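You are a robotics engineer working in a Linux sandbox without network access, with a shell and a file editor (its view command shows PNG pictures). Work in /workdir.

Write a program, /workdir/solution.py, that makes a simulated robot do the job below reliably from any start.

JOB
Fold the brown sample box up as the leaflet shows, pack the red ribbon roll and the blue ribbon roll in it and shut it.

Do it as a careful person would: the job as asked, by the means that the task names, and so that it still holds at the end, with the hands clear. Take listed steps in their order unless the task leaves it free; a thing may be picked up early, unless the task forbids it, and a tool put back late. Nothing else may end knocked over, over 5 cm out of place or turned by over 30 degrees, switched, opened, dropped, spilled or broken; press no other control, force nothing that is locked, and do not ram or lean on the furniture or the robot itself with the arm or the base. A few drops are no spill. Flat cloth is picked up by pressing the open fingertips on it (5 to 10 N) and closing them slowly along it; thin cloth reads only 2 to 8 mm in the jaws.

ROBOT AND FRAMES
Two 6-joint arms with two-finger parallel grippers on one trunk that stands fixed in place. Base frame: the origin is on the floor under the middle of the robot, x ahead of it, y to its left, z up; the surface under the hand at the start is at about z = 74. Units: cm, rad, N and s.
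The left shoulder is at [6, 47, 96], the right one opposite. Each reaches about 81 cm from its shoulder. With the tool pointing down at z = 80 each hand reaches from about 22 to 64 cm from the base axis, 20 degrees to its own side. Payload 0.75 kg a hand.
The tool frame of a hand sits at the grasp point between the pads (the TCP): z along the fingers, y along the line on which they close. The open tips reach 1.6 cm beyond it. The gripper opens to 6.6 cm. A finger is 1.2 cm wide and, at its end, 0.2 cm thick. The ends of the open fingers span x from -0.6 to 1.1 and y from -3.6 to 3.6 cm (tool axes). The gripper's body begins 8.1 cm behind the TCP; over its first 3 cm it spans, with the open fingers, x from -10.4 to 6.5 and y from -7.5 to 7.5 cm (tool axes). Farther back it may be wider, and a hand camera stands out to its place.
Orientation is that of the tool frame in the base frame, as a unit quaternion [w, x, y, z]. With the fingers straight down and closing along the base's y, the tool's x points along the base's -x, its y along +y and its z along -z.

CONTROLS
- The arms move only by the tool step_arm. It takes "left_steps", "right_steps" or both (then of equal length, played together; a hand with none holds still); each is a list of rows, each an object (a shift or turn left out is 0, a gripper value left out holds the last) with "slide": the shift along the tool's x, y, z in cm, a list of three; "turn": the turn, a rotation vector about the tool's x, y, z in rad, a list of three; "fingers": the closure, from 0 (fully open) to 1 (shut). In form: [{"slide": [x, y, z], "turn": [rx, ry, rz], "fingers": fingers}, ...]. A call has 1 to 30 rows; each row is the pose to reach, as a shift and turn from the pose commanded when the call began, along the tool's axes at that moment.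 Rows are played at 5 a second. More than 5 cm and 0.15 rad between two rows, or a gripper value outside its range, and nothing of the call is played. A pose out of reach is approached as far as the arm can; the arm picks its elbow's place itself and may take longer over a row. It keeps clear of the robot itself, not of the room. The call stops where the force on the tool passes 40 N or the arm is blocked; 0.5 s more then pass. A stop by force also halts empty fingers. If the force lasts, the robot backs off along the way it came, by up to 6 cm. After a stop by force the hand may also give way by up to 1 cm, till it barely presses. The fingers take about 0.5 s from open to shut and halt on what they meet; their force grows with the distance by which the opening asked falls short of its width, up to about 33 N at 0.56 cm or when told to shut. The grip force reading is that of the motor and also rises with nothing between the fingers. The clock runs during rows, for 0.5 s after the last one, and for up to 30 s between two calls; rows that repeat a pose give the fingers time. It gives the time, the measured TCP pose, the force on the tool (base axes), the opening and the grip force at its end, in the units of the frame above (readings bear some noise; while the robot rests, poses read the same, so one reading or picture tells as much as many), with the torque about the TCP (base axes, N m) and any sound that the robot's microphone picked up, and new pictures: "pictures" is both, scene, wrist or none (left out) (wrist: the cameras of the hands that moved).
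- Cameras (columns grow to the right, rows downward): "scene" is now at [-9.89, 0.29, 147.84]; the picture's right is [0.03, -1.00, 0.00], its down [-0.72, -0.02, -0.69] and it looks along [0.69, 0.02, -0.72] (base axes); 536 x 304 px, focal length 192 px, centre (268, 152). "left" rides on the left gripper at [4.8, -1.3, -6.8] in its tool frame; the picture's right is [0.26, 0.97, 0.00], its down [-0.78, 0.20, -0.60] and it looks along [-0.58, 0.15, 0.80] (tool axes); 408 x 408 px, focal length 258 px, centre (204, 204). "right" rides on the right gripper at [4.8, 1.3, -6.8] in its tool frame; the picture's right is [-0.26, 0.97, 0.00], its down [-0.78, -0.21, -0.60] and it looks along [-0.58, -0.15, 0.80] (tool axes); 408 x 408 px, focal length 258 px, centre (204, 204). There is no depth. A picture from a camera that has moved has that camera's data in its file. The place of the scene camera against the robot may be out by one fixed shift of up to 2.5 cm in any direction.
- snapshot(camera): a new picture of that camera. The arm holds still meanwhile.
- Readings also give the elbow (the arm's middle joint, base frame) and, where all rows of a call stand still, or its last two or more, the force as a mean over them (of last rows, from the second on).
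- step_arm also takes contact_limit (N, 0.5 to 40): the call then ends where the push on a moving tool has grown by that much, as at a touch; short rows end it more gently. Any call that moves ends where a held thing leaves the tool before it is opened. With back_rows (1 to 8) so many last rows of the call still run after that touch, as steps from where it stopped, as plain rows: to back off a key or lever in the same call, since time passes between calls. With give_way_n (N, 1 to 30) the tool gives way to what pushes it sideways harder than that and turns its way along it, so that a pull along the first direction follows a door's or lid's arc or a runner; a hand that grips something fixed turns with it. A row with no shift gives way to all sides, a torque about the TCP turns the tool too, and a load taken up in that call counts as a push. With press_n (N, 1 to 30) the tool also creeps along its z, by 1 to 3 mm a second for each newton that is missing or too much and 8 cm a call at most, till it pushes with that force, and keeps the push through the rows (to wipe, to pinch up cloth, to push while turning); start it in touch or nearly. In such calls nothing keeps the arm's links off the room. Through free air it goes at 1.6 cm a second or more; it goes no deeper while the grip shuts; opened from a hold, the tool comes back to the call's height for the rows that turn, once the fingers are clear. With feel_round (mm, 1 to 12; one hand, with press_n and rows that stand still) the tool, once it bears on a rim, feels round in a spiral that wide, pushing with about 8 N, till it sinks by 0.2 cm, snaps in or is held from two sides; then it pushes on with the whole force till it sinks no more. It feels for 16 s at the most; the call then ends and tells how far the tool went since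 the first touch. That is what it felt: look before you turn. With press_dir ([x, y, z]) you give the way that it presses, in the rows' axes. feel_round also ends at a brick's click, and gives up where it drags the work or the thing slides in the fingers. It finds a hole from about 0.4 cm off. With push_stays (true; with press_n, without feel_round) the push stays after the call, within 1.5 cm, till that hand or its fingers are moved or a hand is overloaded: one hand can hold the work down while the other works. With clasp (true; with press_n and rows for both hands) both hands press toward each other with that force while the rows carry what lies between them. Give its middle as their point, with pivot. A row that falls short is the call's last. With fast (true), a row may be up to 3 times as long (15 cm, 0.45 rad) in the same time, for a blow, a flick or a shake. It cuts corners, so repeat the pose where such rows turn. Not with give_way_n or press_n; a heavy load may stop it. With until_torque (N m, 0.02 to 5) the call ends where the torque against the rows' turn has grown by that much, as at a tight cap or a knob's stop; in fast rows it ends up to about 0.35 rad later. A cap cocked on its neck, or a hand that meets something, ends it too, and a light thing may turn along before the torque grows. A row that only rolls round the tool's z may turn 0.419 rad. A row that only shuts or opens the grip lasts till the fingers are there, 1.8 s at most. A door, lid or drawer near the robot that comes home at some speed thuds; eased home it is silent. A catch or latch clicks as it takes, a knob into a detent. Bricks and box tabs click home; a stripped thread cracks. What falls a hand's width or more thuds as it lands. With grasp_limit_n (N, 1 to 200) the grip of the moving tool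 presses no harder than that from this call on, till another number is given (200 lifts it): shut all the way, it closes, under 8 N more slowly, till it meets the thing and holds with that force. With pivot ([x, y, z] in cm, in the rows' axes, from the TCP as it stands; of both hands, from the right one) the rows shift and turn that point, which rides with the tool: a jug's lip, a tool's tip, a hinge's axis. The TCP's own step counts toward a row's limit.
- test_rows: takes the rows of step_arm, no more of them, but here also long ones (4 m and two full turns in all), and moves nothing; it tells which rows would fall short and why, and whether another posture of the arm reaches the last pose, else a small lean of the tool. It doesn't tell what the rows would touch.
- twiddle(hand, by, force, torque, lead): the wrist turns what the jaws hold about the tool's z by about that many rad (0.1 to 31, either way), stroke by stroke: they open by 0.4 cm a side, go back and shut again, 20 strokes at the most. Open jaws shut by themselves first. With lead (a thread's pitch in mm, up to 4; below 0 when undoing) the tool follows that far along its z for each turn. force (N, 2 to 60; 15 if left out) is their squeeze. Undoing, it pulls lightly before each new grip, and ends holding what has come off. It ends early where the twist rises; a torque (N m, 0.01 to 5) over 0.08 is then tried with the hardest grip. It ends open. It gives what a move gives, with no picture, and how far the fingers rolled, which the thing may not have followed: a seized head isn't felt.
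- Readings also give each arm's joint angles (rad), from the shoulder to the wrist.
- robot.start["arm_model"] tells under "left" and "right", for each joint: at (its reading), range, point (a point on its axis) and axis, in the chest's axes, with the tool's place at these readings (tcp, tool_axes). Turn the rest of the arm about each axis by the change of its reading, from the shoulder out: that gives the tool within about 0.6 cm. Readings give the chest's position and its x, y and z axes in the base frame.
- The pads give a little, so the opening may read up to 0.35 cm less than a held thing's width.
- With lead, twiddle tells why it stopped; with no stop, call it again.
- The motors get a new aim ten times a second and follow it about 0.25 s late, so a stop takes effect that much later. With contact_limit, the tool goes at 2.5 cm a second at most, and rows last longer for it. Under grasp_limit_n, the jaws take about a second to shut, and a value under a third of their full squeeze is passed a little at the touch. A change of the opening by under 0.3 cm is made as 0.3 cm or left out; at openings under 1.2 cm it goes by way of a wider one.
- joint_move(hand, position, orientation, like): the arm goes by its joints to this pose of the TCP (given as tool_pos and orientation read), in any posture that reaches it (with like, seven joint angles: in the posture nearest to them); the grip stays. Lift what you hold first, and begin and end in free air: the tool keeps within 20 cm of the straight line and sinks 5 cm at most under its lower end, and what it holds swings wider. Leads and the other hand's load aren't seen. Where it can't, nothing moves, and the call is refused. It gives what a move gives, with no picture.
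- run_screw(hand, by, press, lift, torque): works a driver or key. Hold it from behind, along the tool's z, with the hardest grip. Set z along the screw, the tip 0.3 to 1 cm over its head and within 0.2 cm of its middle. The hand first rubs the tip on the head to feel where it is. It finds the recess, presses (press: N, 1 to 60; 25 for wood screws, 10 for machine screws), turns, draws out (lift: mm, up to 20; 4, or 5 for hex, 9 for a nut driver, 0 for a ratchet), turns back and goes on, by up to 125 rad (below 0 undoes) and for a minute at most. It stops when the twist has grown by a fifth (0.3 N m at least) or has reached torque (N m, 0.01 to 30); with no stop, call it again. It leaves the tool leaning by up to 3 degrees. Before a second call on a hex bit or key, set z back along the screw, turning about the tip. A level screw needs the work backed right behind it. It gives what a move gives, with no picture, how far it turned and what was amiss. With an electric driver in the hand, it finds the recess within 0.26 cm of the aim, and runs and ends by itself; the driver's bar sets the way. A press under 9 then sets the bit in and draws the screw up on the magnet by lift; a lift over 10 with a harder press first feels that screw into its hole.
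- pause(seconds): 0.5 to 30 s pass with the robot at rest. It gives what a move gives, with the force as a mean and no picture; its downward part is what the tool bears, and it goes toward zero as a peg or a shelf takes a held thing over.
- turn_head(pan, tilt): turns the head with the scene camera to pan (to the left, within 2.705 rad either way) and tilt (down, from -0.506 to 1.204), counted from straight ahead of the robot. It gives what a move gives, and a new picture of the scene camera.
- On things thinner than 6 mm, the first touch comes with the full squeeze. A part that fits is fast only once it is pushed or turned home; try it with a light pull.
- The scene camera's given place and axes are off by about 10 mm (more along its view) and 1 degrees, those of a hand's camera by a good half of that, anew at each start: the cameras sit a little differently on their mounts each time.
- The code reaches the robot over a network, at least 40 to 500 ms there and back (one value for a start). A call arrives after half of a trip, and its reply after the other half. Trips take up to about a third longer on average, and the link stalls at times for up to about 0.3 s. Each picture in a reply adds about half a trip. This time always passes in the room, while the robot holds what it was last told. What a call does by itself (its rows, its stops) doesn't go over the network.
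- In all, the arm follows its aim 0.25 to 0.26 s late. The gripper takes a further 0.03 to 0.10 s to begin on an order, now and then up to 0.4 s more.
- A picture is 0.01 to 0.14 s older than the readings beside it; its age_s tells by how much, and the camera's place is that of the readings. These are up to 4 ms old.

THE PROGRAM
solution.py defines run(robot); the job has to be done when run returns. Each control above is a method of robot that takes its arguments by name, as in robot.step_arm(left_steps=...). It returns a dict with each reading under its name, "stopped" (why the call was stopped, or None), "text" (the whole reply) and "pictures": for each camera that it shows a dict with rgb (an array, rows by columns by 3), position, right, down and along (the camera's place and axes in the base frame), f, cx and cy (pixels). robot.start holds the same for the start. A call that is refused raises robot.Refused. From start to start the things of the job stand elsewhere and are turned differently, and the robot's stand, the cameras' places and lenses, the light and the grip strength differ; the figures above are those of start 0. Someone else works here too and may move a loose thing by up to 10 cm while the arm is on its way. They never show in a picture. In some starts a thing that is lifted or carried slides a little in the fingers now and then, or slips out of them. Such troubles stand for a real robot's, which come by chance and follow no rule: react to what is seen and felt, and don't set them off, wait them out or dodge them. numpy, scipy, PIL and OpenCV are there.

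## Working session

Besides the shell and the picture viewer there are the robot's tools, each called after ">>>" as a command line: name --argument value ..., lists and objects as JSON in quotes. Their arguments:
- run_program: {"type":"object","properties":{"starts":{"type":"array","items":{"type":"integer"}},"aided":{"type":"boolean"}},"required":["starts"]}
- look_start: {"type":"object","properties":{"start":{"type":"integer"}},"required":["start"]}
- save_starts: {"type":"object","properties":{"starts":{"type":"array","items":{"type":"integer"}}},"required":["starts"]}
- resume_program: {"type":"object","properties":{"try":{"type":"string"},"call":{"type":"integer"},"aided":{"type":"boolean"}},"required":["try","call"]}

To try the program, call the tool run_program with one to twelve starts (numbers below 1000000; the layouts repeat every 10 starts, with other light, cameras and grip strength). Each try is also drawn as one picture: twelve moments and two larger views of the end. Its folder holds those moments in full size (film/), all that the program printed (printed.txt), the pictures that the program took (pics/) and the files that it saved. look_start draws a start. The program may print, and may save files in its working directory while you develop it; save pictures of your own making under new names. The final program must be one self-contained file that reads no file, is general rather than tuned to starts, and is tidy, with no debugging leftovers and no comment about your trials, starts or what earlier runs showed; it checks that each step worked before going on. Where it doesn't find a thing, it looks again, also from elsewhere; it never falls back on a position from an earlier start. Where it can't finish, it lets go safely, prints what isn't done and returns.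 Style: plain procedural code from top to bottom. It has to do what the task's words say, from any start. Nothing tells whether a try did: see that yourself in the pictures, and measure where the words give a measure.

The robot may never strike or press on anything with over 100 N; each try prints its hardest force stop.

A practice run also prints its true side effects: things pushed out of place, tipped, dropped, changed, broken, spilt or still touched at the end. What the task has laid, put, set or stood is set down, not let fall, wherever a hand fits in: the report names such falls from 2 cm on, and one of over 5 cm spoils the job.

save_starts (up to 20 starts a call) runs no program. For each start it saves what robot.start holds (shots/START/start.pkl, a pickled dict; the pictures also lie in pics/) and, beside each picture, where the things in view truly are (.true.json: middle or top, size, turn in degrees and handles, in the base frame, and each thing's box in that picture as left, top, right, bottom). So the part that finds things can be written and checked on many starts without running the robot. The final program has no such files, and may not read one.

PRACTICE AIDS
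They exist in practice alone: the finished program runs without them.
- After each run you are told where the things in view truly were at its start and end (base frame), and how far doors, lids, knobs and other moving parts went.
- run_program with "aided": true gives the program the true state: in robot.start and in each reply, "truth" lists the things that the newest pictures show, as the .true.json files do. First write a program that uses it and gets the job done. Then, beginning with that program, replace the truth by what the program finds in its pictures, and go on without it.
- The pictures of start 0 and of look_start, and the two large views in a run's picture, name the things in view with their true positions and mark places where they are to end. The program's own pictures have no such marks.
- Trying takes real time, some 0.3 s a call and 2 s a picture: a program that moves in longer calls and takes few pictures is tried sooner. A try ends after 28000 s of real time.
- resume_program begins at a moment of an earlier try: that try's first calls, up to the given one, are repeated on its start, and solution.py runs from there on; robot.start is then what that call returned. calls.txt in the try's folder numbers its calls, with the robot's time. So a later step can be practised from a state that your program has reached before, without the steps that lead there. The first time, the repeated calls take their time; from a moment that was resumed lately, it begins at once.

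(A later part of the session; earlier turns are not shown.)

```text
truly, parts that move: brown sample box right back ear turns from 90 (shut) to 0 (open) degrees: 0 at the start, -20.7 to 153.8 on the way, 78.5 at the end; brown sample box right side turns from 90 (shut) to 0 (open) degrees: -0 at the start, -0 to 143.7 on the way, 83 at the end; brown sample box back wall turns from 90 (shut) to 0 (open) degrees: -0 at the start, -0.6 to 15.7 on the way, 2.6 at the end; brown sample box right lid wing turns from 90 (shut) to 0 (open) degrees: 0 at the start, 0 to 1 on the way, 0.9 at the end; brown sample box inner wall turns from 90 (shut) to 0 (open) degrees: 0 at the start, -0.1 to 122.6 on the way, 62.3 at the end; brown sample box right front ear turns from 90 (shut) to 0 (open) degrees: -0 at the start, -20.7 to 165.3 on the way, 83.9 at the end; brown sample box lid turns from 90 (shut) to 0 (open) degrees: 0 at the start, -1 to 9 on the way, 0.7 at the end; brown sample box wall top turns from 90 (shut) to 0 (open) degrees: -0 at the start, -3.4 to 54.1 on the way, 13.2 at the end
Stopped: the inner wall is not latched - not done: fold front

start 53: the program ran to its end; ended at 1950 s after 1161 calls; force stops 4, the hardest at 40 N; side effects: none; picture: runs/079_start53/film.png
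truly, at the start (base frame, cm): brown sample box middle [41.5, 4.2, 74.1], turned 144.0 degrees; ribbon roll middle [35.3, 28.0, 74.9], turned -72.0 degrees; brown sample box inside top [41.4, 4.1, 74.3], turned 144.0 degrees; ribbon roll middle [50.6, 28.4, 74.9], turned -91.0 degrees; brown sample box right back ear middle [27.1, 1.6, 74.1], turned to 0.0 degrees (shut 90.0, open 0.0); brown sample box back wall middle [35.2, -4.4, 74.1], turned to -0.0 degrees (shut 90.0, open 0.0); brown sample box right side middle [33.3, 10.2, 74.1], turned to -0.0 degrees (shut 90.0, open 0.0); brown sample box right lid wing middle [21.7, -7.5, 74.1], turned to 0.0 degrees (shut 90.0, open 0.0); brown sample box lid middle [29.3, -12.6, 74.1], turned to 0.0 degrees (shut 90.0, open 0.0); brown sample box right front ear middle [39.7, 18.8, 74.1], turned to -0.0 degrees (shut 90.0, open 0.0); brown sample box left back ear middle [43.4, -10.3, 74.1], turned to 0.0 degrees (shut 90.0, open 0.0); brown sample box left lid wing middle [36.4, -18.2, 74.1], turned to 0.0 degrees (shut 90.0, open 0.0); brown sample box left side middle [49.7, -1.8, 74.1], turned to -0.0 degrees (shut 90.0, open 0.0); brown sample box lid flap middle [23.6, -20.3, 74.1], turned to 0.0 degrees (shut 90.0, open 0.0); brown sample box front wall middle [47.7, 12.8, 74.1], turned to -0.0 degrees (shut 90.0, open 0.0); brown sample box inner wall middle [51.0, 17.3, 74.1], turned to 0.0 degrees (shut 90.0, open 0.0)
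truly, at the end (base frame, cm): brown sample box middle [38.7, -0.3, 74.1], turned -177.0 degrees; ribbon roll middle [35.3, 28.0, 74.9], turned -72.0 degrees; brown sample box inside top [38.7, -0.5, 74.3], turned -177.0 degrees; ribbon roll middle [50.6, 28.4, 74.9], turned -91.0 degrees; brown sample box lid flap middle [40.5, -30.6, 75.2], turned to 0.0 degrees (shut 90.0, open 0.0); brown sample box inner wall middle [38.1, 9.8, 80.5], turned to 61.7 degrees (shut 90.0, open 0.0); brown sample box wall top middle [38.1, 11.1, 78.2], turned to 15.7 degrees (shut 90.0, open 0.0); brown sample box right lid wing middle [30.9, -21.8, 74.8], turned to 0.1 degrees (shut 90.0, open 0.0); brown sample box lid middle [39.9, -21.0, 74.8], turned to -1.7 degrees (shut 90.0, open 0.0); brown sample box front wall middle [38.2, 9.4, 76.1], turned to 50.3 degrees (shut 90.0, open 0.0); brown sample box right front ear middle [33.2, 7.4, 76.9], turned to 85.9 degrees (shut 90.0, open 0.0); brown sample box left front ear middle [43.3, 8.1, 77.0], turned to 84.5 degrees (shut 90.0, open 0.0); brown sample box left lid wing middle [49.0, -20.7, 74.9], turned to 1.4 degrees (shut 90.0, open 0.0); brown sample box right back ear middle [34.0, -9.0, 76.9], turned to 77.6 degrees (shut 90.0, open 0.0); brown sample box back wall middle [39.3, -10.9, 74.3], turned to 4.1 degrees (shut 90.0, open 0.0); brown sample box left back ear middle [44.8, -9.0, 76.9], turned to 64.2 degrees (shut 90.0, open 0.0)
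truly, parts that move: brown sample box right back ear turns from 90 (shut) to 0 (open) degrees: 0 at the start, -27.2 to 153.6 on the way, 77.6 at the end; brown sample box back wall turns from 90 (shut) to 0 (open) degrees: -0 at the start, -1.9 to 21.3 on the way, 4.1 at the end; brown sample box right side turns from 90 (shut) to 0 (open) degrees: -0 at the start, -0 to 146.1 on the way, 83.6 at the end; brown sample box right lid wing turns from 90 (shut) to 0 (open) degrees: 0 at the start, 0 to 0.2 on the way, 0.1 at the end; brown sample box lid turns from 90 (shut) to 0 (open) degrees: 0 at the start, -1.8 to 7.3 on the way, -1.7 at the end; brown sample box right front ear turns from 90 (shut) to 0 (open) degrees: -0 at the start, -27.2 to 165.2 on the way, 85.9 at the end; brown sample box left back ear turns from 90 (shut) to 0 (open) degrees: 0 at the start, -17.2 to 151.1 on the way, 64.2 at the end; brown sample box left lid wing turns from 90 (shut) to 0 (open) degrees: 0 at the start, 0 to 5.3 on the way, 1.4 at the end
Stopped: the inner wall is not latched - not done: fold front

start 54: the program ran to its end; ended at 1461 s after 817 calls; force stops 0; side effects: none; picture: runs/079_start54/film.png
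truly, at the start (base frame, cm): brown sample box middle [43.5, 1.9, 74.1], turned -166.0 degrees; ribbon roll middle [35.5, 33.8, 74.9], turned -105.0 degrees; brown sample box inside top [43.5, 1.7, 74.3], turned -166.0 degrees; ribbon roll middle [50.9, 31.0, 74.9], turned -119.0 degrees; brown sample box right side middle [33.7, -0.7, 74.1], turned to -0.0 degrees (shut 90.0, open 0.0); brown sample box right front ear middle [31.0, 9.8, 74.1], turned to -0.0 degrees (shut 90.0, open 0.0); brown sample box right back ear middle [36.3, -10.9, 74.1], turned to 0.0 degrees (shut 90.0, open 0.0); brown sample box front wall middle [40.8, 12.2, 74.1], turned to -0.0 degrees (shut 90.0, open 0.0); brown sample box wall top middle [40.1, 14.9, 74.1], turned to -0.0 degrees (shut 90.0, open 0.0); brown sample box back wall middle [46.1, -8.4, 74.1], turned to -0.0 degrees (shut 90.0, open 0.0); brown sample box inner wall middle [39.4, 17.5, 74.1], turned to 0.0 degrees (shut 90.0, open 0.0); brown sample box right lid wing middle [39.9, -20.8, 74.1], turned to 0.0 degrees (shut 90.0, open 0.0); brown sample box left front ear middle [50.6, 14.8, 74.1], turned to -0.0 degrees (shut 90.0, open 0.0); brown sample box left side middle [53.3, 4.4, 74.1], turned to -0.0 degrees (shut 90.0, open 0.0); brown sample box lid middle [48.6, -18.2, 74.1], turned to 0.0 degrees (shut 90.0, open 0.0); brown sample box left back ear middle [55.9, -5.9, 74.1], turned to 0.0 degrees (shut 90.0, open 0.0)
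truly, at the end (base frame, cm): brown sample box middle [37.6, -0.1, 74.1], turned -178.0 degrees; ribbon roll middle [34.9, 33.7, 74.9], turned -95.0 degrees; brown sample box inside top [37.6, -0.3, 74.3], turned -178.0 degrees; ribbon roll middle [50.9, 31.0, 74.9], turned -119.0 degrees; brown sample box lid flap middle [38.6, -30.4, 74.7], turned to 1.1 degrees (shut 90.0, open 0.0); brown sample box inner wall middle [37.3, 10.4, 80.0], turned to 71.1 degrees (shut 90.0, open 0.0); brown sample box wall top middle [37.3, 11.8, 77.8], turned to 14.5 degrees (shut 90.0, open 0.0); brown sample box right lid wing middle [29.2, -21.4, 74.6], turned to 1.1 degrees (shut 90.0, open 0.0); brown sample box lid middle [38.3, -20.8, 74.5], turned to -1.5 degrees (shut 90.0, open 0.0); brown sample box front wall middle [37.3, 9.8, 75.9], turned to 43.5 degrees (shut 90.0, open 0.0); brown sample box right front ear middle [32.3, 7.7, 77.0], turned to 86.4 degrees (shut 90.0, open 0.0); brown sample box left lid wing middle [47.4, -20.8, 74.5], turned to 0.3 degrees (shut 90.0, open 0.0); brown sample box left front ear middle [42.4, 8.2, 76.9], turned to 83.6 degrees (shut 90.0, open 0.0); brown sample box right back ear middle [32.6, -8.7, 76.9], turned to 77.9 degrees (shut 90.0, open 0.0); brown sample box back wall middle [38.0, -10.7, 74.3], turned to 2.6 degrees (shut 90.0, open 0.0); brown sample box left back ear middle [43.2, -8.4, 76.9], turned to 76.3 degrees (shut 90.0, open 0.0)
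truly, parts that move: brown sample box right side turns from 90 (shut) to 0 (open) degrees: -0 at the start, -0 to 143.3 on the way, 82.7 at the end; brown sample box right front ear turns from 90 (shut) to 0 (open) degrees: -0 at the start, -19.6 to 165.1 on the way, 86.4 at the end; brown sample box right back ear turns from 90 (shut) to 0 (open) degrees: 0 at the start, -19.6 to 153.3 on the way, 77.9 at the end; brown sample box front wall turns from 90 (shut) to 0 (open) degrees: -0 at the start, -0.3 to 90.7 on the way, 43.5 at the end; brown sample box wall top turns from 90 (shut) to 0 (open) degrees: -0 at the start, -3.3 to 54.7 on the way, 14.5 at the end; brown sample box back wall turns from 90 (shut) to 0 (open) degrees: -0 at the start, -0.1 to 18.8 on the way, 2.6 at the end; brown sample box inner wall turns from 90 (shut) to 0 (open) degrees: 0 at the start, -0.4 to 123.3 on the way, 71.1 at the end; brown sample box right lid wing turns from 90 (shut) to 0 (open) degrees: 0 at the start, 0 to 1.1 on the way, 1.1 at the end
Stopped: the inner wall is not latched - not done: fold front

start 55: the program ran to its end; ended at 1470 s after 847 calls; force stops 7, the hardest at 40 N; side effects: none; picture: runs/079_start55/film.png
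truly, at the start (base frame, cm): brown sample box middle [46.3, -1.5, 74.1], turned -168.0 degrees; ribbon roll middle [42.6, 33.1, 74.9], turned -101.0 degrees; brown sample box inside top [46.4, -1.6, 74.3], turned -168.0 degrees; ribbon roll middle [51.7, 28.6, 74.9], turned -58.0 degrees; brown sample box right side middle [36.4, -3.6, 74.1], turned to -0.0 degrees (shut 90.0, open 0.0); brown sample box right back ear middle [38.7, -13.9, 74.1], turned to 0.0 degrees (shut 90.0, open 0.0); brown sample box right front ear middle [34.2, 6.9, 74.1], turned to -0.0 degrees (shut 90.0, open 0.0); brown sample box back wall middle [48.6, -11.9, 74.1], turned to -0.0 degrees (shut 90.0, open 0.0); brown sample box inner wall middle [42.9, 14.3, 74.1], turned to 0.0 degrees (shut 90.0, open 0.0); brown sample box right lid wing middle [41.9, -24.0, 74.1], turned to 0.0 degrees (shut 90.0, open 0.0); brown sample box front wall middle [44.1, 8.9, 74.1], turned to -0.0 degrees (shut 90.0, open 0.0); brown sample box wall top middle [43.5, 11.6, 74.1], turned to -0.0 degrees (shut 90.0, open 0.0); brown sample box lid middle [50.7, -21.7, 74.1], turned to 0.0 degrees (shut 90.0, open 0.0); brown sample box left side middle [56.2, 0.7, 74.1], turned to -0.0 degrees (shut 90.0, open 0.0); brown sample box left back ear middle [58.4, -9.7, 74.1], turned to 0.0 degrees (shut 90.0, open 0.0); brown sample box left front ear middle [53.9, 11.2, 74.1], turned to -0.0 degrees (shut 90.0, open 0.0)
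truly, at the end (base frame, cm): brown sample box middle [36.9, -6.6, 74.1], turned -174.0 degrees; ribbon roll middle [42.6, 33.1, 74.9], turned -101.0 degrees; brown sample box inside top [36.9, -6.7, 74.3], turned -174.0 degrees; ribbon roll middle [51.7, 28.6, 74.9], turned -58.0 degrees; brown sample box lid flap middle [40.1, -36.8, 74.2], turned to 0.0 degrees (shut 90.0, open 0.0); brown sample box right lid wing middle [30.0, -28.5, 74.2], turned to 0.2 degrees (shut 90.0, open 0.0); brown sample box lid middle [39.0, -27.2, 74.1], turned to -0.0 degrees (shut 90.0, open 0.0); brown sample box right back ear middle [32.8, -15.3, 76.6], turned to 79.8 degrees (shut 90.0, open 0.0); brown sample box left lid wing middle [48.1, -26.5, 74.2], turned to 0.3 degrees (shut 90.0, open 0.0); brown sample box back wall middle [38.0, -17.1, 74.1], turned to -0.0 degrees (shut 90.0, open 0.0); brown sample box left back ear middle [42.7, -14.4, 76.6], turned to 77.9 degrees (shut 90.0, open 0.0); brown sample box wall top middle [36.0, 1.2, 79.0], turned to 91.5 degrees (shut 90.0, open 0.0); brown sample box right side middle [29.2, -7.4, 76.6], turned to 89.6 degrees (shut 90.0, open 0.0); brown sample box front wall middle [36.0, 1.6, 76.6], turned to 89.4 degrees (shut 90.0, open 0.0); brown sample box right front ear middle [31.3, 0.7, 76.6], turned to 89.6 degrees (shut 90.0, open 0.0); brown sample box inner wall middle [36.1, 0.9, 76.6], turned to 87.7 degrees (shut 90.0, open 0.0)
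truly, parts that move: brown sample box right side turns from 90 (shut) to 0 (open) degrees: -0 at the start, -0 to 141.9 on the way, 89.6 at the end; brown sample box right back ear turns from 90 (shut) to 0 (open) degrees: 0 at the start, -15.3 to 155 on the way, 79.8 at the end; brown sample box right front ear turns from 90 (shut) to 0 (open) degrees: -0 at the start, -15.3 to 168.3 on the way, 89.6 at the end; brown sample box back wall turns from 90 (shut) to 0 (open) degrees: -0 at the start, -1.3 to 0.5 on the way, -0 at the end; brown sample box inner wall turns from 90 (shut) to 0 (open) degrees: 0 at the start, -0.1 to 124 on the way, 87.7 at the end; brown sample box right lid wing turns from 90 (shut) to 0 (open) degrees: 0 at the start, 0 to 0.3 on the way, 0.2 at the end; brown sample box front wall turns from 90 (shut) to 0 (open) degrees: -0 at the start, -0.3 to 91.7 on the way, 89.4 at the end; brown sample box wall top turns from 90 (shut) to 0 (open) degrees: -0 at the start, -3.1 to 92.9 on the way, 91.5 at the end
The box is folded, packed and shut.

start 56: the program ran to its end; ended at 1524 s after 979 calls; force stops 1, the hardest at 40 N; side effects: none; picture: runs/079_start56/film.png
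truly, at the start (base frame, cm): brown sample box middle [41.6, -20.1, 74.1], turned 130.0 degrees; ribbon roll middle [46.8, 2.8, 74.9], turned -171.0 degrees; brown sample box inside top [41.5, -20.2, 74.3], turned 130.0 degrees; ribbon roll middle [61.0, -5.5, 74.9], turned -121.0 degrees; brown sample box left back ear middle [40.1, -34.6, 74.1], turned to 0.0 degrees (shut 90.0, open 0.0); brown sample box back wall middle [33.5, -27.0, 74.1], turned to -0.0 degrees (shut 90.0, open 0.0); brown sample box left side middle [48.1, -27.8, 74.1], turned to -0.0 degrees (shut 90.0, open 0.0); brown sample box left lid wing middle [31.5, -40.6, 74.1], turned to 0.0 degrees (shut 90.0, open 0.0); brown sample box lid middle [25.8, -33.5, 74.1], turned to 0.0 degrees (shut 90.0, open 0.0); brown sample box right front ear middle [43.2, -5.4, 74.1], turned to -0.0 degrees (shut 90.0, open 0.0); brown sample box right back ear middle [27.0, -19.2, 74.1], turned to 0.0 degrees (shut 90.0, open 0.0); brown sample box right side middle [35.0, -12.4, 74.1], turned to -0.0 degrees (shut 90.0, open 0.0); brown sample box left front ear middle [56.3, -20.8, 74.1], turned to -0.0 degrees (shut 90.0, open 0.0); box leaflet middle [61.7, -45.5, 87.3], turned -145.0 degrees; brown sample box front wall middle [49.7, -13.2, 74.1], turned to -0.0 degrees (shut 90.0, open 0.0); brown sample box right lid wing middle [19.7, -26.8, 74.1], turned to 0.0 degrees (shut 90.0, open 0.0)
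truly, at the end (base frame, cm): brown sample box middle [43.0, -2.7, 74.1], turned -179.0 degrees; ribbon roll middle [57.7, 21.9, 74.9], turned 159.0 degrees; brown sample box inside top [43.0, -2.8, 74.3], turned -179.0 degrees; ribbon roll middle [61.0, -5.5, 74.9], turned -121.0 degrees; brown sample box lid flap middle [43.4, -33.0, 74.2], turned to 0.0 degrees (shut 90.0, open 0.0); brown sample box right lid wing middle [34.2, -23.8, 74.2], turned to 0.3 degrees (shut 90.0, open 0.0); brown sample box lid middle [43.3, -23.4, 74.2], turned to -0.0 degrees (shut 90.0, open 0.0); brown sample box wall top middle [42.9, 9.1, 77.8], turned to 47.0 degrees (shut 90.0, open 0.0); brown sample box inner wall middle [42.9, 7.2, 79.6], turned to 52.5 degrees (shut 90.0, open 0.0); brown sample box right front ear middle [37.8, 5.3, 76.9], turned to 85.5 degrees (shut 90.0, open 0.0); box leaflet middle [61.7, -45.5, 87.3], turned -145.0 degrees; brown sample box front wall middle [42.9, 7.3, 75.8], turned to 42.0 degrees (shut 90.0, open 0.0); brown sample box right back ear middle [37.8, -11.2, 76.9], turned to 76.7 degrees (shut 90.0, open 0.0); brown sample box left lid wing middle [52.3, -23.6, 74.2], turned to 0.2 degrees (shut 90.0, open 0.0); brown sample box back wall middle [43.1, -13.3, 74.2], turned to 0.0 degrees (shut 90.0, open 0.0); brown sample box left front ear middle [48.0, 5.6, 77.0], turned to 82.8 degrees (shut 90.0, open 0.0)
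truly, parts that move: brown sample box left back ear turns from 90 (shut) to 0 (open) degrees: 0 at the start, -19 to 153 on the way, 77.4 at the end; brown sample box back wall turns from 90 (shut) to 0 (open) degrees: -0 at the start, -0.5 to 5.8 on the way, 0 at the end; brown sample box left side turns from 90 (shut) to 0 (open) degrees: -0 at the start, -0 to 143.2 on the way, 82.6 at the end; brown sample box left lid wing turns from 90 (shut) to 0 (open) degrees: 0 at the start, 0 to 0.2 on the way, 0.2 at the end; brown sample box lid turns from 90 (shut) to 0 (open) degrees: 0 at the start, -0.7 to 0.3 on the way, -0 at the end; brown sample box right front ear turns from 90 (shut) to 0 (open) degrees: -0 at the start, -20.9 to 166.1 on the way, 85.5 at the end; brown sample box right back ear turns from 90 (shut) to 0 (open) degrees: 0 at the start, -20.9 to 154 on the way, 76.7 at the end; brown sample box right side turns from 90 (shut) to 0 (open) degrees: -0 at the start, -0 to 143.8 on the way, 82.9 at the end
Stopped: the inner wall is not latched - not done: fold front

start 57: the program ran to its end; ended at 1398 s after 867 calls; force stops 1, the hardest at 40 N; side effects: none; picture: runs/079_start57/film.png
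truly, at the start (base frame, cm): brown sample box middle [44.5, -2.0, 74.1], turned -150.0 degrees; ribbon roll middle [39.6, 32.3, 74.9], turned -113.0 degrees; brown sample box inside top [44.6, -2.1, 74.3], turned -150.0 degrees; ribbon roll middle [56.7, 32.9, 74.9], turned -120.0 degrees; brown sample box right side middle [35.8, -7.1, 74.1], turned to -0.0 degrees (shut 90.0, open 0.0); brown sample box right front ear middle [30.4, 2.2, 74.1], turned to -0.0 degrees (shut 90.0, open 0.0); brown sample box right back ear middle [41.1, -16.2, 74.1], turned to 0.0 degrees (shut 90.0, open 0.0); brown sample box front wall middle [39.2, 7.2, 74.1], turned to -0.0 degrees (shut 90.0, open 0.0); brown sample box wall top middle [37.8, 9.6, 74.1], turned to -0.0 degrees (shut 90.0, open 0.0); brown sample box back wall middle [49.9, -11.2, 74.1], turned to -0.0 degrees (shut 90.0, open 0.0); brown sample box inner wall middle [36.4, 12.0, 74.1], turned to 0.0 degrees (shut 90.0, open 0.0); brown sample box left side middle [53.3, 3.1, 74.1], turned to -0.0 degrees (shut 90.0, open 0.0); brown sample box left front ear middle [47.9, 12.4, 74.1], turned to -0.0 degrees (shut 90.0, open 0.0); brown sample box right lid wing middle [47.3, -24.8, 74.1], turned to 0.0 degrees (shut 90.0, open 0.0); brown sample box left back ear middle [58.6, -6.0, 74.1], turned to 0.0 degrees (shut 90.0, open 0.0); brown sample box lid middle [55.0, -19.9, 74.1], turned to 0.0 degrees (shut 90.0, open 0.0)
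truly, at the end (base frame, cm): brown sample box middle [35.5, -5.6, 74.1], turned -173.0 degrees; ribbon roll middle [39.6, 32.3, 74.9], turned -113.0 degrees; brown sample box inside top [35.5, -5.7, 74.3], turned -173.0 degrees; ribbon roll middle [56.7, 32.9, 74.9], turned -120.0 degrees; brown sample box lid flap middle [39.4, -35.7, 74.2], turned to 0.0 degrees (shut 90.0, open 0.0); brown sample box right lid wing middle [29.2, -27.6, 74.2], turned to 0.2 degrees (shut 90.0, open 0.0); brown sample box lid middle [38.2, -26.1, 74.2], turned to -0.0 degrees (shut 90.0, open 0.0); brown sample box left lid wing middle [47.2, -25.2, 74.2], turned to 0.2 degrees (shut 90.0, open 0.0); brown sample box right back ear middle [31.1, -14.5, 77.1], turned to 79.8 degrees (shut 90.0, open 0.0); brown sample box wall top middle [34.0, 5.8, 78.2], turned to 10.5 degrees (shut 90.0, open 0.0); brown sample box inner wall middle [34.2, 4.4, 80.4], turned to 69.1 degrees (shut 90.0, open 0.0); brown sample box back wall middle [36.9, -16.1, 74.2], turned to 0.0 degrees (shut 90.0, open 0.0); brown sample box left back ear middle [41.9, -13.3, 76.9], turned to 76.0 degrees (shut 90.0, open 0.0); brown sample box front wall middle [34.2, 4.1, 76.0], turned to 50.3 degrees (shut 90.0, open 0.0); brown sample box left front ear middle [39.5, 3.2, 77.0], turned to 82.8 degrees (shut 90.0, open 0.0); brown sample box right front ear middle [29.2, 1.7, 77.1], turned to 85.8 degrees (shut 90.0, open 0.0)
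truly, parts that move: brown sample box right side turns from 90 (shut) to 0 (open) degrees: -0 at the start, -0 to 136 on the way, 78.5 at the end; brown sample box right front ear turns from 90 (shut) to 0 (open) degrees: -0 at the start, -3.1 to 166.5 on the way, 85.8 at the end; brown sample box right back ear turns from 90 (shut) to 0 (open) degrees: 0 at the start, -3.1 to 157.1 on the way, 79.8 at the end; brown sample box front wall turns from 90 (shut) to 0 (open) degrees: -0 at the start, -3.2 to 92.7 on the way, 50.3 at the end; brown sample box wall top turns from 90 (shut) to 0 (open) degrees: -0 at the start, -4.9 to 54.1 on the way, 10.5 at the end; brown sample box back wall turns from 90 (shut) to 0 (open) degrees: -0 at the start, -0.1 to 1.4 on the way, 0 at the end; brown sample box inner wall turns from 90 (shut) to 0 (open) degrees: 0 at the start, -0.3 to 121.4 on the way, 69.1 at the end; brown sample box left side turns from 90 (shut) to 0 (open) degrees: -0 at the start, -0 to 141.1 on the way, 81.9 at the end
Stopped: the inner wall is not latched - not done: fold front

start 58: the program ran to its end; ended at 1344 s after 728 calls; force stops 4, the hardest at 40 N; side effects: none; picture: runs/079_start58/film.png
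truly, at the start (base frame, cm): brown sample box middle [41.0, 6.5, 74.1], turned 152.0 degrees; ribbon roll middle [36.6, 31.9, 74.9], turned -87.0 degrees; brown sample box inside top [41.0, 6.4, 74.3], turned 152.0 degrees; ribbon roll middle [45.5, 30.8, 74.9], turned -114.0 degrees; brown sample box right back ear middle [27.2, 1.9, 74.1], turned to 0.0 degrees (shut 90.0, open 0.0); brown sample box back wall middle [36.1, -2.9, 74.1], turned to -0.0 degrees (shut 90.0, open 0.0); brown sample box right lid wing middle [23.2, -7.8, 74.1], turned to 0.0 degrees (shut 90.0, open 0.0); brown sample box lid middle [31.4, -11.8, 74.1], turned to 0.0 degrees (shut 90.0, open 0.0); brown sample box right side middle [32.1, 11.2, 74.1], turned to -0.0 degrees (shut 90.0, open 0.0); brown sample box right front ear middle [37.1, 20.7, 74.1], turned to -0.0 degrees (shut 90.0, open 0.0); brown sample box left back ear middle [45.0, -7.5, 74.1], turned to 0.0 degrees (shut 90.0, open 0.0); brown sample box left lid wing middle [39.2, -16.3, 74.1], turned to 0.0 degrees (shut 90.0, open 0.0); brown sample box lid flap middle [26.9, -20.3, 74.1], turned to 0.0 degrees (shut 90.0, open 0.0); brown sample box left side middle [50.0, 1.8, 74.1], turned to -0.0 degrees (shut 90.0, open 0.0); brown sample box inner wall middle [48.6, 20.8, 74.1], turned to 0.0 degrees (shut 90.0, open 0.0); brown sample box front wall middle [46.0, 15.9, 74.1], turned to -0.0 degrees (shut 90.0, open 0.0)
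truly, at the end (base frame, cm): brown sample box middle [38.6, -6.6, 74.1], turned -179.0 degrees; ribbon roll middle [36.6, 31.9, 74.9], turned -87.0 degrees; brown sample box inside top [38.6, -6.8, 74.3], turned -179.0 degrees; ribbon roll middle [45.5, 30.8, 74.9], turned -114.0 degrees; brown sample box lid flap middle [39.4, -37.0, 74.2], turned to 0.0 degrees (shut 90.0, open 0.0); brown sample box right lid wing middle [30.0, -27.9, 74.2], turned to 0.1 degrees (shut 90.0, open 0.0); brown sample box lid middle [39.1, -27.3, 74.1], turned to -0.0 degrees (shut 90.0, open 0.0); brown sample box left lid wing middle [48.2, -27.4, 74.2], turned to 0.1 degrees (shut 90.0, open 0.0); brown sample box right back ear middle [33.8, -15.1, 76.6], turned to 79.3 degrees (shut 90.0, open 0.0); brown sample box back wall middle [38.9, -17.2, 74.1], turned to -0.0 degrees (shut 90.0, open 0.0); brown sample box left back ear middle [43.8, -14.9, 76.6], turned to 78.1 degrees (shut 90.0, open 0.0); brown sample box wall top middle [38.4, 1.2, 79.0], turned to 92.5 degrees (shut 90.0, open 0.0); brown sample box front wall middle [38.4, 1.6, 76.6], turned to 89.4 degrees (shut 90.0, open 0.0); brown sample box right front ear middle [33.7, 1.1, 76.6], turned to 89.6 degrees (shut 90.0, open 0.0); brown sample box inner wall middle [38.4, 0.8, 76.6], turned to 86.6 degrees (shut 90.0, open 0.0); brown sample box right side middle [30.9, -6.8, 76.6], turned to 89.7 degrees (shut 90.0, open 0.0)
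truly, parts that move: brown sample box right back ear turns from 90 (shut) to 0 (open) degrees: 0 at the start, -24.4 to 153.7 on the way, 79.3 at the end; brown sample box back wall turns from 90 (shut) to 0 (open) degrees: -0 at the start, -1.3 to 0.6 on the way, -0 at the end; brown sample box right lid wing turns from 90 (shut) to 0 (open) degrees: 0 at the start, 0 to 0.2 on the way, 0.1 at the end; brown sample box lid turns from 90 (shut) to 0 (open) degrees: 0 at the start, -0.6 to 0.2 on the way, -0 at the end; brown sample box right side turns from 90 (shut) to 0 (open) degrees: -0 at the start, -0 to 145.1 on the way, 89.7 at the end; brown sample box right front ear turns from 90 (shut) to 0 (open) degrees: -0 at the start, -24.4 to 163.9 on the way, 89.6 at the end; brown sample box left back ear turns from 90 (shut) to 0 (open) degrees: 0 at the start, -5.6 to 151.4 on the way, 78.1 at the end; brown sample box left lid wing turns from 90 (shut) to 0 (open) degrees: 0 at the start, 0 to 0.2 on the way, 0.1 at the end
The box is folded, packed and shut.

start 59: the program ran to its end; ended at 1260 s after 679 calls; force stops 0; side effects: none; picture: runs/079_start59/film.png
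truly, at the start (base frame, cm): brown sample box middle [39.8, 1.7, 74.1], turned 152.0 degrees; ribbon roll middle [46.2, 28.6, 74.9], turned -93.0 degrees; brown sample box inside top [39.7, 1.5, 74.3], turned 152.0 degrees; ribbon roll middle [58.6, 27.9, 74.9], turned -54.0 degrees; brown sample box right back ear middle [25.9, -2.8, 74.1], turned to 0.0 degrees (shut 90.0, open 0.0); brown sample box right side middle [30.9, 6.5, 74.1], turned to -0.0 degrees (shut 90.0, open 0.0); brown sample box back wall middle [34.7, -7.7, 74.1], turned to -0.0 degrees (shut 90.0, open 0.0); brown sample box right lid wing middle [21.8, -12.5, 74.1], turned to 0.0 degrees (shut 90.0, open 0.0); brown sample box lid middle [29.9, -16.6, 74.1], turned to 0.0 degrees (shut 90.0, open 0.0); brown sample box right front ear middle [36.0, 15.9, 74.1], turned to -0.0 degrees (shut 90.0, open 0.0); brown sample box inner wall middle [47.5, 15.9, 74.1], turned to -0.0 degrees (shut 90.0, open 0.0); brown sample box left back ear middle [43.6, -12.5, 74.1], turned to 0.0 degrees (shut 90.0, open 0.0); brown sample box wall top middle [46.2, 13.4, 74.1], turned to -0.0 degrees (shut 90.0, open 0.0); brown sample box left side middle [48.7, -3.2, 74.1], turned to -0.0 degrees (shut 90.0, open 0.0); brown sample box front wall middle [44.9, 11.0, 74.1], turned to -0.0 degrees (shut 90.0, open 0.0); brown sample box left lid wing middle [37.8, -21.2, 74.1], turned to 0.0 degrees (shut 90.0, open 0.0)
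truly, at the end (base frame, cm): brown sample box middle [39.0, -0.7, 74.1], turned -179.0 degrees; ribbon roll middle [46.2, 28.6, 74.9], turned -93.0 degrees; brown sample box inside top [39.0, -0.9, 74.3], turned -179.0 degrees; ribbon roll middle [58.6, 27.9, 74.9], turned -54.0 degrees; brown sample box lid flap middle [39.6, -31.0, 74.2], turned to 0.1 degrees (shut 90.0, open 0.0); brown sample box right lid wing middle [30.3, -21.9, 74.2], turned to 0.1 degrees (shut 90.0, open 0.0); brown sample box lid middle [39.4, -21.4, 74.2], turned to -0.0 degrees (shut 90.0, open 0.0); brown sample box wall top middle [38.8, 7.2, 79.1], turned to 74.2 degrees (shut 90.0, open 0.0); brown sample box right front ear middle [34.0, 7.1, 76.7], turned to 89.6 degrees (shut 90.0, open 0.0); brown sample box front wall middle [38.8, 7.5, 76.6], turned to 89.7 degrees (shut 90.0, open 0.0); brown sample box inner wall middle [38.8, 6.8, 76.8], turned to 104.7 degrees (shut 90.0, open 0.0); brown sample box left front ear middle [43.6, 7.2, 76.7], turned to 89.6 degrees (shut 90.0, open 0.0); brown sample box left lid wing middle [48.5, -21.6, 74.2], turned to 0.2 degrees (shut 90.0, open 0.0); brown sample box right back ear middle [34.1, -9.1, 76.7], turned to 78.9 degrees (shut 90.0, open 0.0); brown sample box back wall middle [39.2, -11.3, 74.2], turned to 0.0 degrees (shut 90.0, open 0.0); brown sample box right side middle [31.3, -0.8, 76.6], turned to 88.5 degrees (shut 90.0, open 0.0)
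truly, parts that move: brown sample box right back ear turns from 90 (shut) to 0 (open) degrees: 0 at the start, -17.8 to 153.4 on the way, 78.9 at the end; brown sample box right side turns from 90 (shut) to 0 (open) degrees: -0 at the start, -0 to 142.7 on the way, 88.5 at the end; brown sample box back wall turns from 90 (shut) to 0 (open) degrees: -0 at the start, -1.5 to 0.4 on the way, 0 at the end; brown sample box right lid wing turns from 90 (shut) to 0 (open) degrees: 0 at the start, 0 to 0.1 on the way, 0.1 at the end; brown sample box lid turns from 90 (shut) to 0 (open) degrees: 0 at the start, -0.6 to 0.3 on the way, -0 at the end; brown sample box right front ear turns from 90 (shut) to 0 (open) degrees: -0 at the start, -17.8 to 167.2 on the way, 89.6 at the end; brown sample box inner wall turns from 90 (shut) to 0 (open) degrees: -0 at the start, -1 to 121 on the way, 104.7 at the end; brown sample box left back ear turns from 90 (shut) to 0 (open) degrees: 0 at the start, -23.1 to 153.2 on the way, 79.2 at the end
The box is folded, packed and shut.

start 60: the program ran to its end; ended at 1611 s after 1001 calls; force stops 2, the hardest at 40 N; side effects: none; picture: runs/079_start60/film.png
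truly, at the start (base frame, cm): brown sample box middle [32.7, -18.6, 74.1], turned 151.0 degrees; ribbon roll middle [52.2, 0.3, 74.9], turned -117.0 degrees; brown sample box inside top [32.6, -18.7, 74.3], turned 151.0 degrees; ribbon roll middle [56.9, -10.1, 74.9], turned -171.0 degrees; brown sample box left back ear middle [36.4, -32.7, 74.1], turned to 0.0 degrees (shut 90.0, open 0.0); brown sample box left side middle [41.5, -23.5, 74.1], turned to -0.0 degrees (shut 90.0, open 0.0); box leaflet middle [60.8, -47.5, 87.3], turned -147.0 degrees; brown sample box right front ear middle [29.0, -4.3, 74.1], turned to -0.0 degrees (shut 90.0, open 0.0); brown sample box back wall middle [27.5, -27.9, 74.1], turned to -0.0 degrees (shut 90.0, open 0.0); brown sample box left lid wing middle [30.5, -41.4, 74.1], turned to 0.0 degrees (shut 90.0, open 0.0); brown sample box left front ear middle [46.7, -14.1, 74.1], turned to -0.0 degrees (shut 90.0, open 0.0); brown sample box inner wall middle [40.5, -4.4, 74.1], turned to 0.0 degrees (shut 90.0, open 0.0); brown sample box wall top middle [39.2, -6.8, 74.1], turned to -0.0 degrees (shut 90.0, open 0.0); brown sample box front wall middle [37.8, -9.3, 74.1], turned to -0.0 degrees (shut 90.0, open 0.0); brown sample box right side middle [23.8, -13.7, 74.1], turned to -0.0 degrees (shut 90.0, open 0.0); brown sample box lid middle [22.7, -36.7, 74.1], turned to 0.0 degrees (shut 90.0, open 0.0)
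truly, at the end (base frame, cm): brown sample box middle [38.9, -5.9, 74.1], turned -138.0 degrees; ribbon roll middle [54.0, 16.4, 74.9], turned -72.0 degrees; brown sample box inside top [39.0, -6.0, 74.3], turned -138.0 degrees; ribbon roll middle [66.7, -20.0, 74.9], turned 76.0 degrees; brown sample box right lid wing middle [46.2, -27.6, 74.2], turned to 0.3 degrees (shut 90.0, open 0.0); brown sample box right back ear middle [40.7, -15.6, 76.8], turned to 77.4 degrees (shut 90.0, open 0.0); box leaflet middle [60.8, -47.5, 87.3], turned -147.0 degrees; brown sample box right side middle [33.1, -11.1, 76.6], turned to 85.3 degrees (shut 90.0, open 0.0); brown sample box wall top middle [31.3, 2.7, 78.2], turned to 17.6 degrees (shut 90.0, open 0.0); brown sample box inner wall middle [32.4, 1.4, 80.2], turned to 70.4 degrees (shut 90.0, open 0.0); brown sample box lid middle [52.7, -21.3, 74.2], turned to -0.0 degrees (shut 90.0, open 0.0); brown sample box left front ear middle [37.3, 3.6, 77.0], turned to 83.2 degrees (shut 90.0, open 0.0); brown sample box back wall middle [46.0, -13.8, 74.2], turned to 0.0 degrees (shut 90.0, open 0.0); brown sample box lid flap middle [59.1, -28.5, 74.2], turned to 0.0 degrees (shut 90.0, open 0.0); brown sample box front wall middle [32.4, 1.4, 76.0], turned to 50.1 degrees (shut 90.0, open 0.0); brown sample box left back ear middle [48.5, -8.6, 76.9], turned to 77.9 degrees (shut 90.0, open 0.0)
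truly, parts that move: brown sample box left back ear turns from 90 (shut) to 0 (open) degrees: 0 at the start, -20.7 to 153.4 on the way, 77.9 at the end; brown sample box left side turns from 90 (shut) to 0 (open) degrees: -0 at the start, -0 to 143.8 on the way, 82.6 at the end; brown sample box right front ear turns from 90 (shut) to 0 (open) degrees: -0 at the start, -28.6 to 164.8 on the way, 84.8 at the end; brown sample box back wall turns from 90 (shut) to 0 (open) degrees: -0 at the start, -0.7 to 1.8 on the way, 0 at the end; brown sample box left lid wing turns from 90 (shut) to 0 (open) degrees: 0 at the start, 0 to 0.2 on the way, 0.1 at the end; brown sample box left front ear turns from 90 (shut) to 0 (open) degrees: -0 at the start, -20.7 to 160.7 on the way, 83.2 at the end; brown sample box inner wall turns from 90 (shut) to 0 (open) degrees: 0 at the start, -0.4 to 121.8 on the way, 70.4 at the end; brown sample box wall top turns from 90 (shut) to 0 (open) degrees: -0 at the start, -3.3 to 54.5 on the way, 17.6 at the end
Stopped: the inner wall is not latched - not done: fold front

start 61: the program ran to its end; ended at 1324 s after 926 calls; force stops 1, the hardest at 40 N; side effects: none; picture: runs/079_start61/film.png
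truly, at the start (base frame, cm): brown sample box middle [45.9, 3.9, 74.1], turned -178.0 degrees; ribbon roll middle [35.3, 30.0, 74.9], turned -91.0 degrees; brown sample box inside top [45.9, 3.8, 74.3], turned -178.0 degrees; ribbon roll middle [47.2, 32.2, 74.9], turned -73.0 degrees; brown sample box inner wall middle [45.3, 20.1, 74.1], turned to 0.0 degrees (shut 90.0, open 0.0); brown sample box wall top middle [45.4, 17.3, 74.1], turned to -0.0 degrees (shut 90.0, open 0.0); brown sample box front wall middle [45.5, 14.6, 74.1], turned to -0.0 degrees (shut 90.0, open 0.0); brown sample box right front ear middle [35.4, 14.3, 74.1], turned to -0.0 degrees (shut 90.0, open 0.0); brown sample box left front ear middle [55.6, 15.1, 74.1], turned to -0.0 degrees (shut 90.0, open 0.0); brown sample box lid flap middle [47.2, -26.4, 74.1], turned to 0.0 degrees (shut 90.0, open 0.0); brown sample box right side middle [35.8, 3.5, 74.1], turned to -0.0 degrees (shut 90.0, open 0.0); brown sample box left side middle [56.0, 4.4, 74.1], turned to -0.0 degrees (shut 90.0, open 0.0)
truly, at the end (base frame, cm): brown sample box middle [33.0, 1.0, 74.2], turned -176.0 degrees; ribbon roll middle [35.3, 30.0, 74.9], turned -91.0 degrees; brown sample box inside top [33.0, 0.8, 74.3], turned -176.0 degrees; ribbon roll middle [47.2, 32.2, 74.9], turned -73.0 degrees; brown sample box lid flap middle [35.1, -29.3, 74.2], turned to 0.1 degrees (shut 90.0, open 0.0); brown sample box wall top middle [32.4, 8.8, 79.0], turned to 90.6 degrees (shut 90.0, open 0.0); brown sample box front wall middle [32.4, 9.1, 76.6], turned to 89.4 degrees (shut 90.0, open 0.0); brown sample box lid middle [34.4, -19.7, 74.1], turned to 0.0 degrees (shut 90.0, open 0.0); brown sample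 box right lid wing middle [25.4, -20.7, 74.2], turned to 0.2 degrees (shut 90.0, open 0.0); brown sample box left front ear middle [37.1, 9.1, 76.6], turned to 89.6 degrees (shut 90.0, open 0.0); brown sample box inner wall middle [32.4, 8.4, 76.6], turned to 88.6 degrees (shut 90.0, open 0.0); brown sample box right front ear middle [27.7, 8.4, 76.6], turned to 89.6 degrees (shut 90.0, open 0.0); brown sample box left lid wing middle [43.5, -19.4, 74.2], turned to 1.3 degrees (shut 90.0, open 0.0); brown sample box right back ear middle [28.6, -7.8, 76.6], turned to 76.2 degrees (shut 90.0, open 0.0); brown sample box left side middle [40.6, 1.5, 76.6], turned to 89.5 degrees (shut 90.0, open 0.0); brown sample box back wall middle [33.7, -9.6, 74.2], turned to -0.0 degrees (shut 90.0, open 0.0)
truly, parts that move: brown sample box inner wall turns from 90 (shut) to 0 (open) degrees: 0 at the start, -0.1 to 123.9 on the way, 88.6 at the end; brown sample box wall top turns from 90 (shut) to 0 (open) degrees: -0 at the start, -3.2 to 92.1 on the way, 90.6 at the end; brown sample box front wall turns from 90 (shut) to 0 (open) degrees: -0 at the start, -0.5 to 92.1 on the way, 89.4 at the end; brown sample box right front ear turns from 90 (shut) to 0 (open) degrees: -0 at the start, -23.1 to 167 on the way, 89.6 at the end; brown sample box left front ear turns from 90 (shut) to 0 (open) degrees: -0 at the start, -13.5 to 162.8 on the way, 89.6 at the end; brown sample box lid flap turns from 90 (shut) to 0 (open) degrees: 0 at the start, 0 to 0.1 on the way, 0.1 at the end; brown sample box right side turns from 90 (shut) to 0 (open) degrees: -0 at the start, -0 to 144.7 on the way, 89.5 at the end; brown sample box left side turns from 90 (shut) to 0 (open) degrees: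 -0 at the start, -0 to 141 on the way, 89.5 at the end
The box is folded, packed and shut.
```

```bash
cd /workdir && for s in 50 51 52 53 54 55 56 57 58 59 60 61; do echo "== $s $(grep CUT runs/079_start$s/dev.txt)"; sed -n '/TRIP/,$p' runs/079_start$s/dev.txt | grep -E "roll_over|TRIP|HEARD|STOP|raise_front|MOVED" | cut -c1-90 | tr '\n' ';'; echo; done | cut -c1-700
```

```text
== 50 0 CUT clamp
745 TRIP clamp;745 UPSET in roll_over ['roll_over:1645', 'nudge:2256', 'trip:2240'];787 roll_over;815 UPSET in roll_over ['g:2182', 'roll_over:1635'];857 roll_over;885 UPSET in roll_over ['g:2182', 'roll_over:1635'];927 roll_over;954 UPSET in roll_over ['g:2182', 'roll_over:1635'];996 roll_over;1025 UPSET in roll_over ['g:2182', 'roll_over:1635'];1028 STOP ['withdraw'] step_arm stopped in row 1 (right hand): the force on the tool passe;
== 51 0 CUT pose
610 TRIP pose;610 UPSET in roll_over ['roll_over:1631', 'strive:2251', 'trip:2240'];652 roll_over;671 UPSET in roll_over ['g:2182', 'roll_over:1632'];672 STOP ['withdraw'] step_arm stopped in row 1 (left hand): the force on the tool passed ;713 roll_over;798 STOP ['roll_over'] step_arm stopped in row 4 (right hand): the arm was blocked; the co;798 UPSET in roll_over ['nudge:2255', 'nudge:281', 'play:262'];841 roll_over;984 roll_over;1094 HEARD thud;
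== 52 0 CUT clasp
634 TRIP clasp;634 UPSET in roll_over ['roll_over:1636', 'let_up:2246', 'trip:2240'];676 roll_over;774 HEARD thud;810 roll_over;833 UPSET in roll_over ['arrange:1234', 'feasible:2206', 'feasible:1108'];867 roll_over;867 UPSET in roll_over ['arrange:1234', 'feasible:2206', 'feasible:1108'];901 roll_over;901 UPSET in roll_over ['arrange:1234', 'feasible:2206', 'feasible:1108'];
== 53 0 CUT press
648 TRIP press;648 UPSET in roll_over ['roll_over:1641', 'ease_off:2243', 'trip:2240'];690 roll_over;787 STOP ['roll_over'] step_arm stopped in row 6 (left hand): the force on the tool passed;787 UPSET in roll_over ['roll_over:1652', 'follow:271', 'play:262'];845 roll_over;946 UPSET in roll_over ['ease_off:1621', 'lift:297', 'goto:230'];1004 roll_over;1099 STOP ['roll_over'] step_arm stopped in row 5 (right hand): the arm was blocked; the c;1099 UPSET in roll_over ['nudge:2255', 'nudge:281', 'play:262'];1157 roll_over;1157 UPSET in roll_over ['arrange:1234', 'feasible:2206', 'feasible:1108'];
== 54 0 CUT clasp
549 TRIP clasp;549 UPSET in roll_over ['roll_over:1636', 'let_up:2246', 'trip:2240'];591 roll_over;690 HEARD thud;730 roll_over;745 UPSET in roll_over ['arrange:1234', 'feasible:2206', 'feasible:1108'];779 roll_over;779 UPSET in roll_over ['arrange:1234', 'feasible:2206', 'feasible:1108'];813 roll_over;813 UPSET in roll_over ['arrange:1234', 'feasible:2206', 'feasible:1108'];
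== 55 0 CUT press
740 TRIP press;740 UPSET in roll_over ['roll_over:1641', 'ease_off:2243', 'trip:2240'];782 roll_over;819 HEARD click, click;
== 56 0 CUT clasp
682 TRIP clasp;682 UPSET in roll_over ['roll_over:1636', 'let_up:2246', 'trip:2240'];724 roll_over;752 UPSET in roll_over ['g:2182', 'roll_over:1635'];794 roll_over;822 UPSET in roll_over ['g:2182', 'roll_over:1635'];823 STOP ['withdraw'] step_arm stopped in row 1 (right hand): the force on the tool passed;864 roll_over;893 UPSET in roll_over ['g:2182', 'roll_over:1635'];935 roll_over;968 UPSET in roll_over ['g:2182', 'roll_over:1632'];
== 57 0 CUT clasp
645 TRIP clasp;645 UPSET in roll_over ['roll_over:1636', 'let_up:2246', 'trip:2240'];687 roll_over;715 UPSET in roll_over ['g:2182', 'roll_over:1635'];757 roll_over;785 UPSET in roll_over ['g:2182', 'roll_over:1635'];827 roll_over;855 UPSET in roll_over ['g:2182', 'roll_over:1635'];
== 58 0 CUT press
619 TRIP press;619 UPSET in roll_over ['roll_over:1641', 'ease_off:2243', 'trip:2240'];661 roll_over;713 HEARD click, click;
== 59 0 CUT clamp
667 TRIP clamp;667 UPSET in roll_over ['roll_over:1645', 'nudge:2256', 'trip:2240'];
== 60 0 CUT clasp
711 TRIP clasp;711 UPSET in roll_over ['roll_over:1636', 'let_up:2246', 'trip:2240'];753 roll_over;780 UPSET in roll_over ['g:2182', 'roll_over:1635'];822 roll_over;851 UPSET in roll_over ['g:2182', 'roll_over:1635'];852 STOP ['withdraw'] step_arm stopped in row 1 (right hand): the force on the tool passed;893 roll_over;920 UPSET in roll_over ['g:2182', 'roll_over:1635'];921 STOP ['withdraw'] step_arm stopped in row 1 (right hand): the force on the tool passed;962 roll_over;989 UPSET in roll_over ['g:2182', 'roll_over:1635'];
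== 61 0 CUT press
679 TRIP press;679 UPSET in roll_over ['roll_over:1641', 'ease_off:2243', 'trip:2240'];721 roll_over;863 roll_over;910 HEARD click, click;
```

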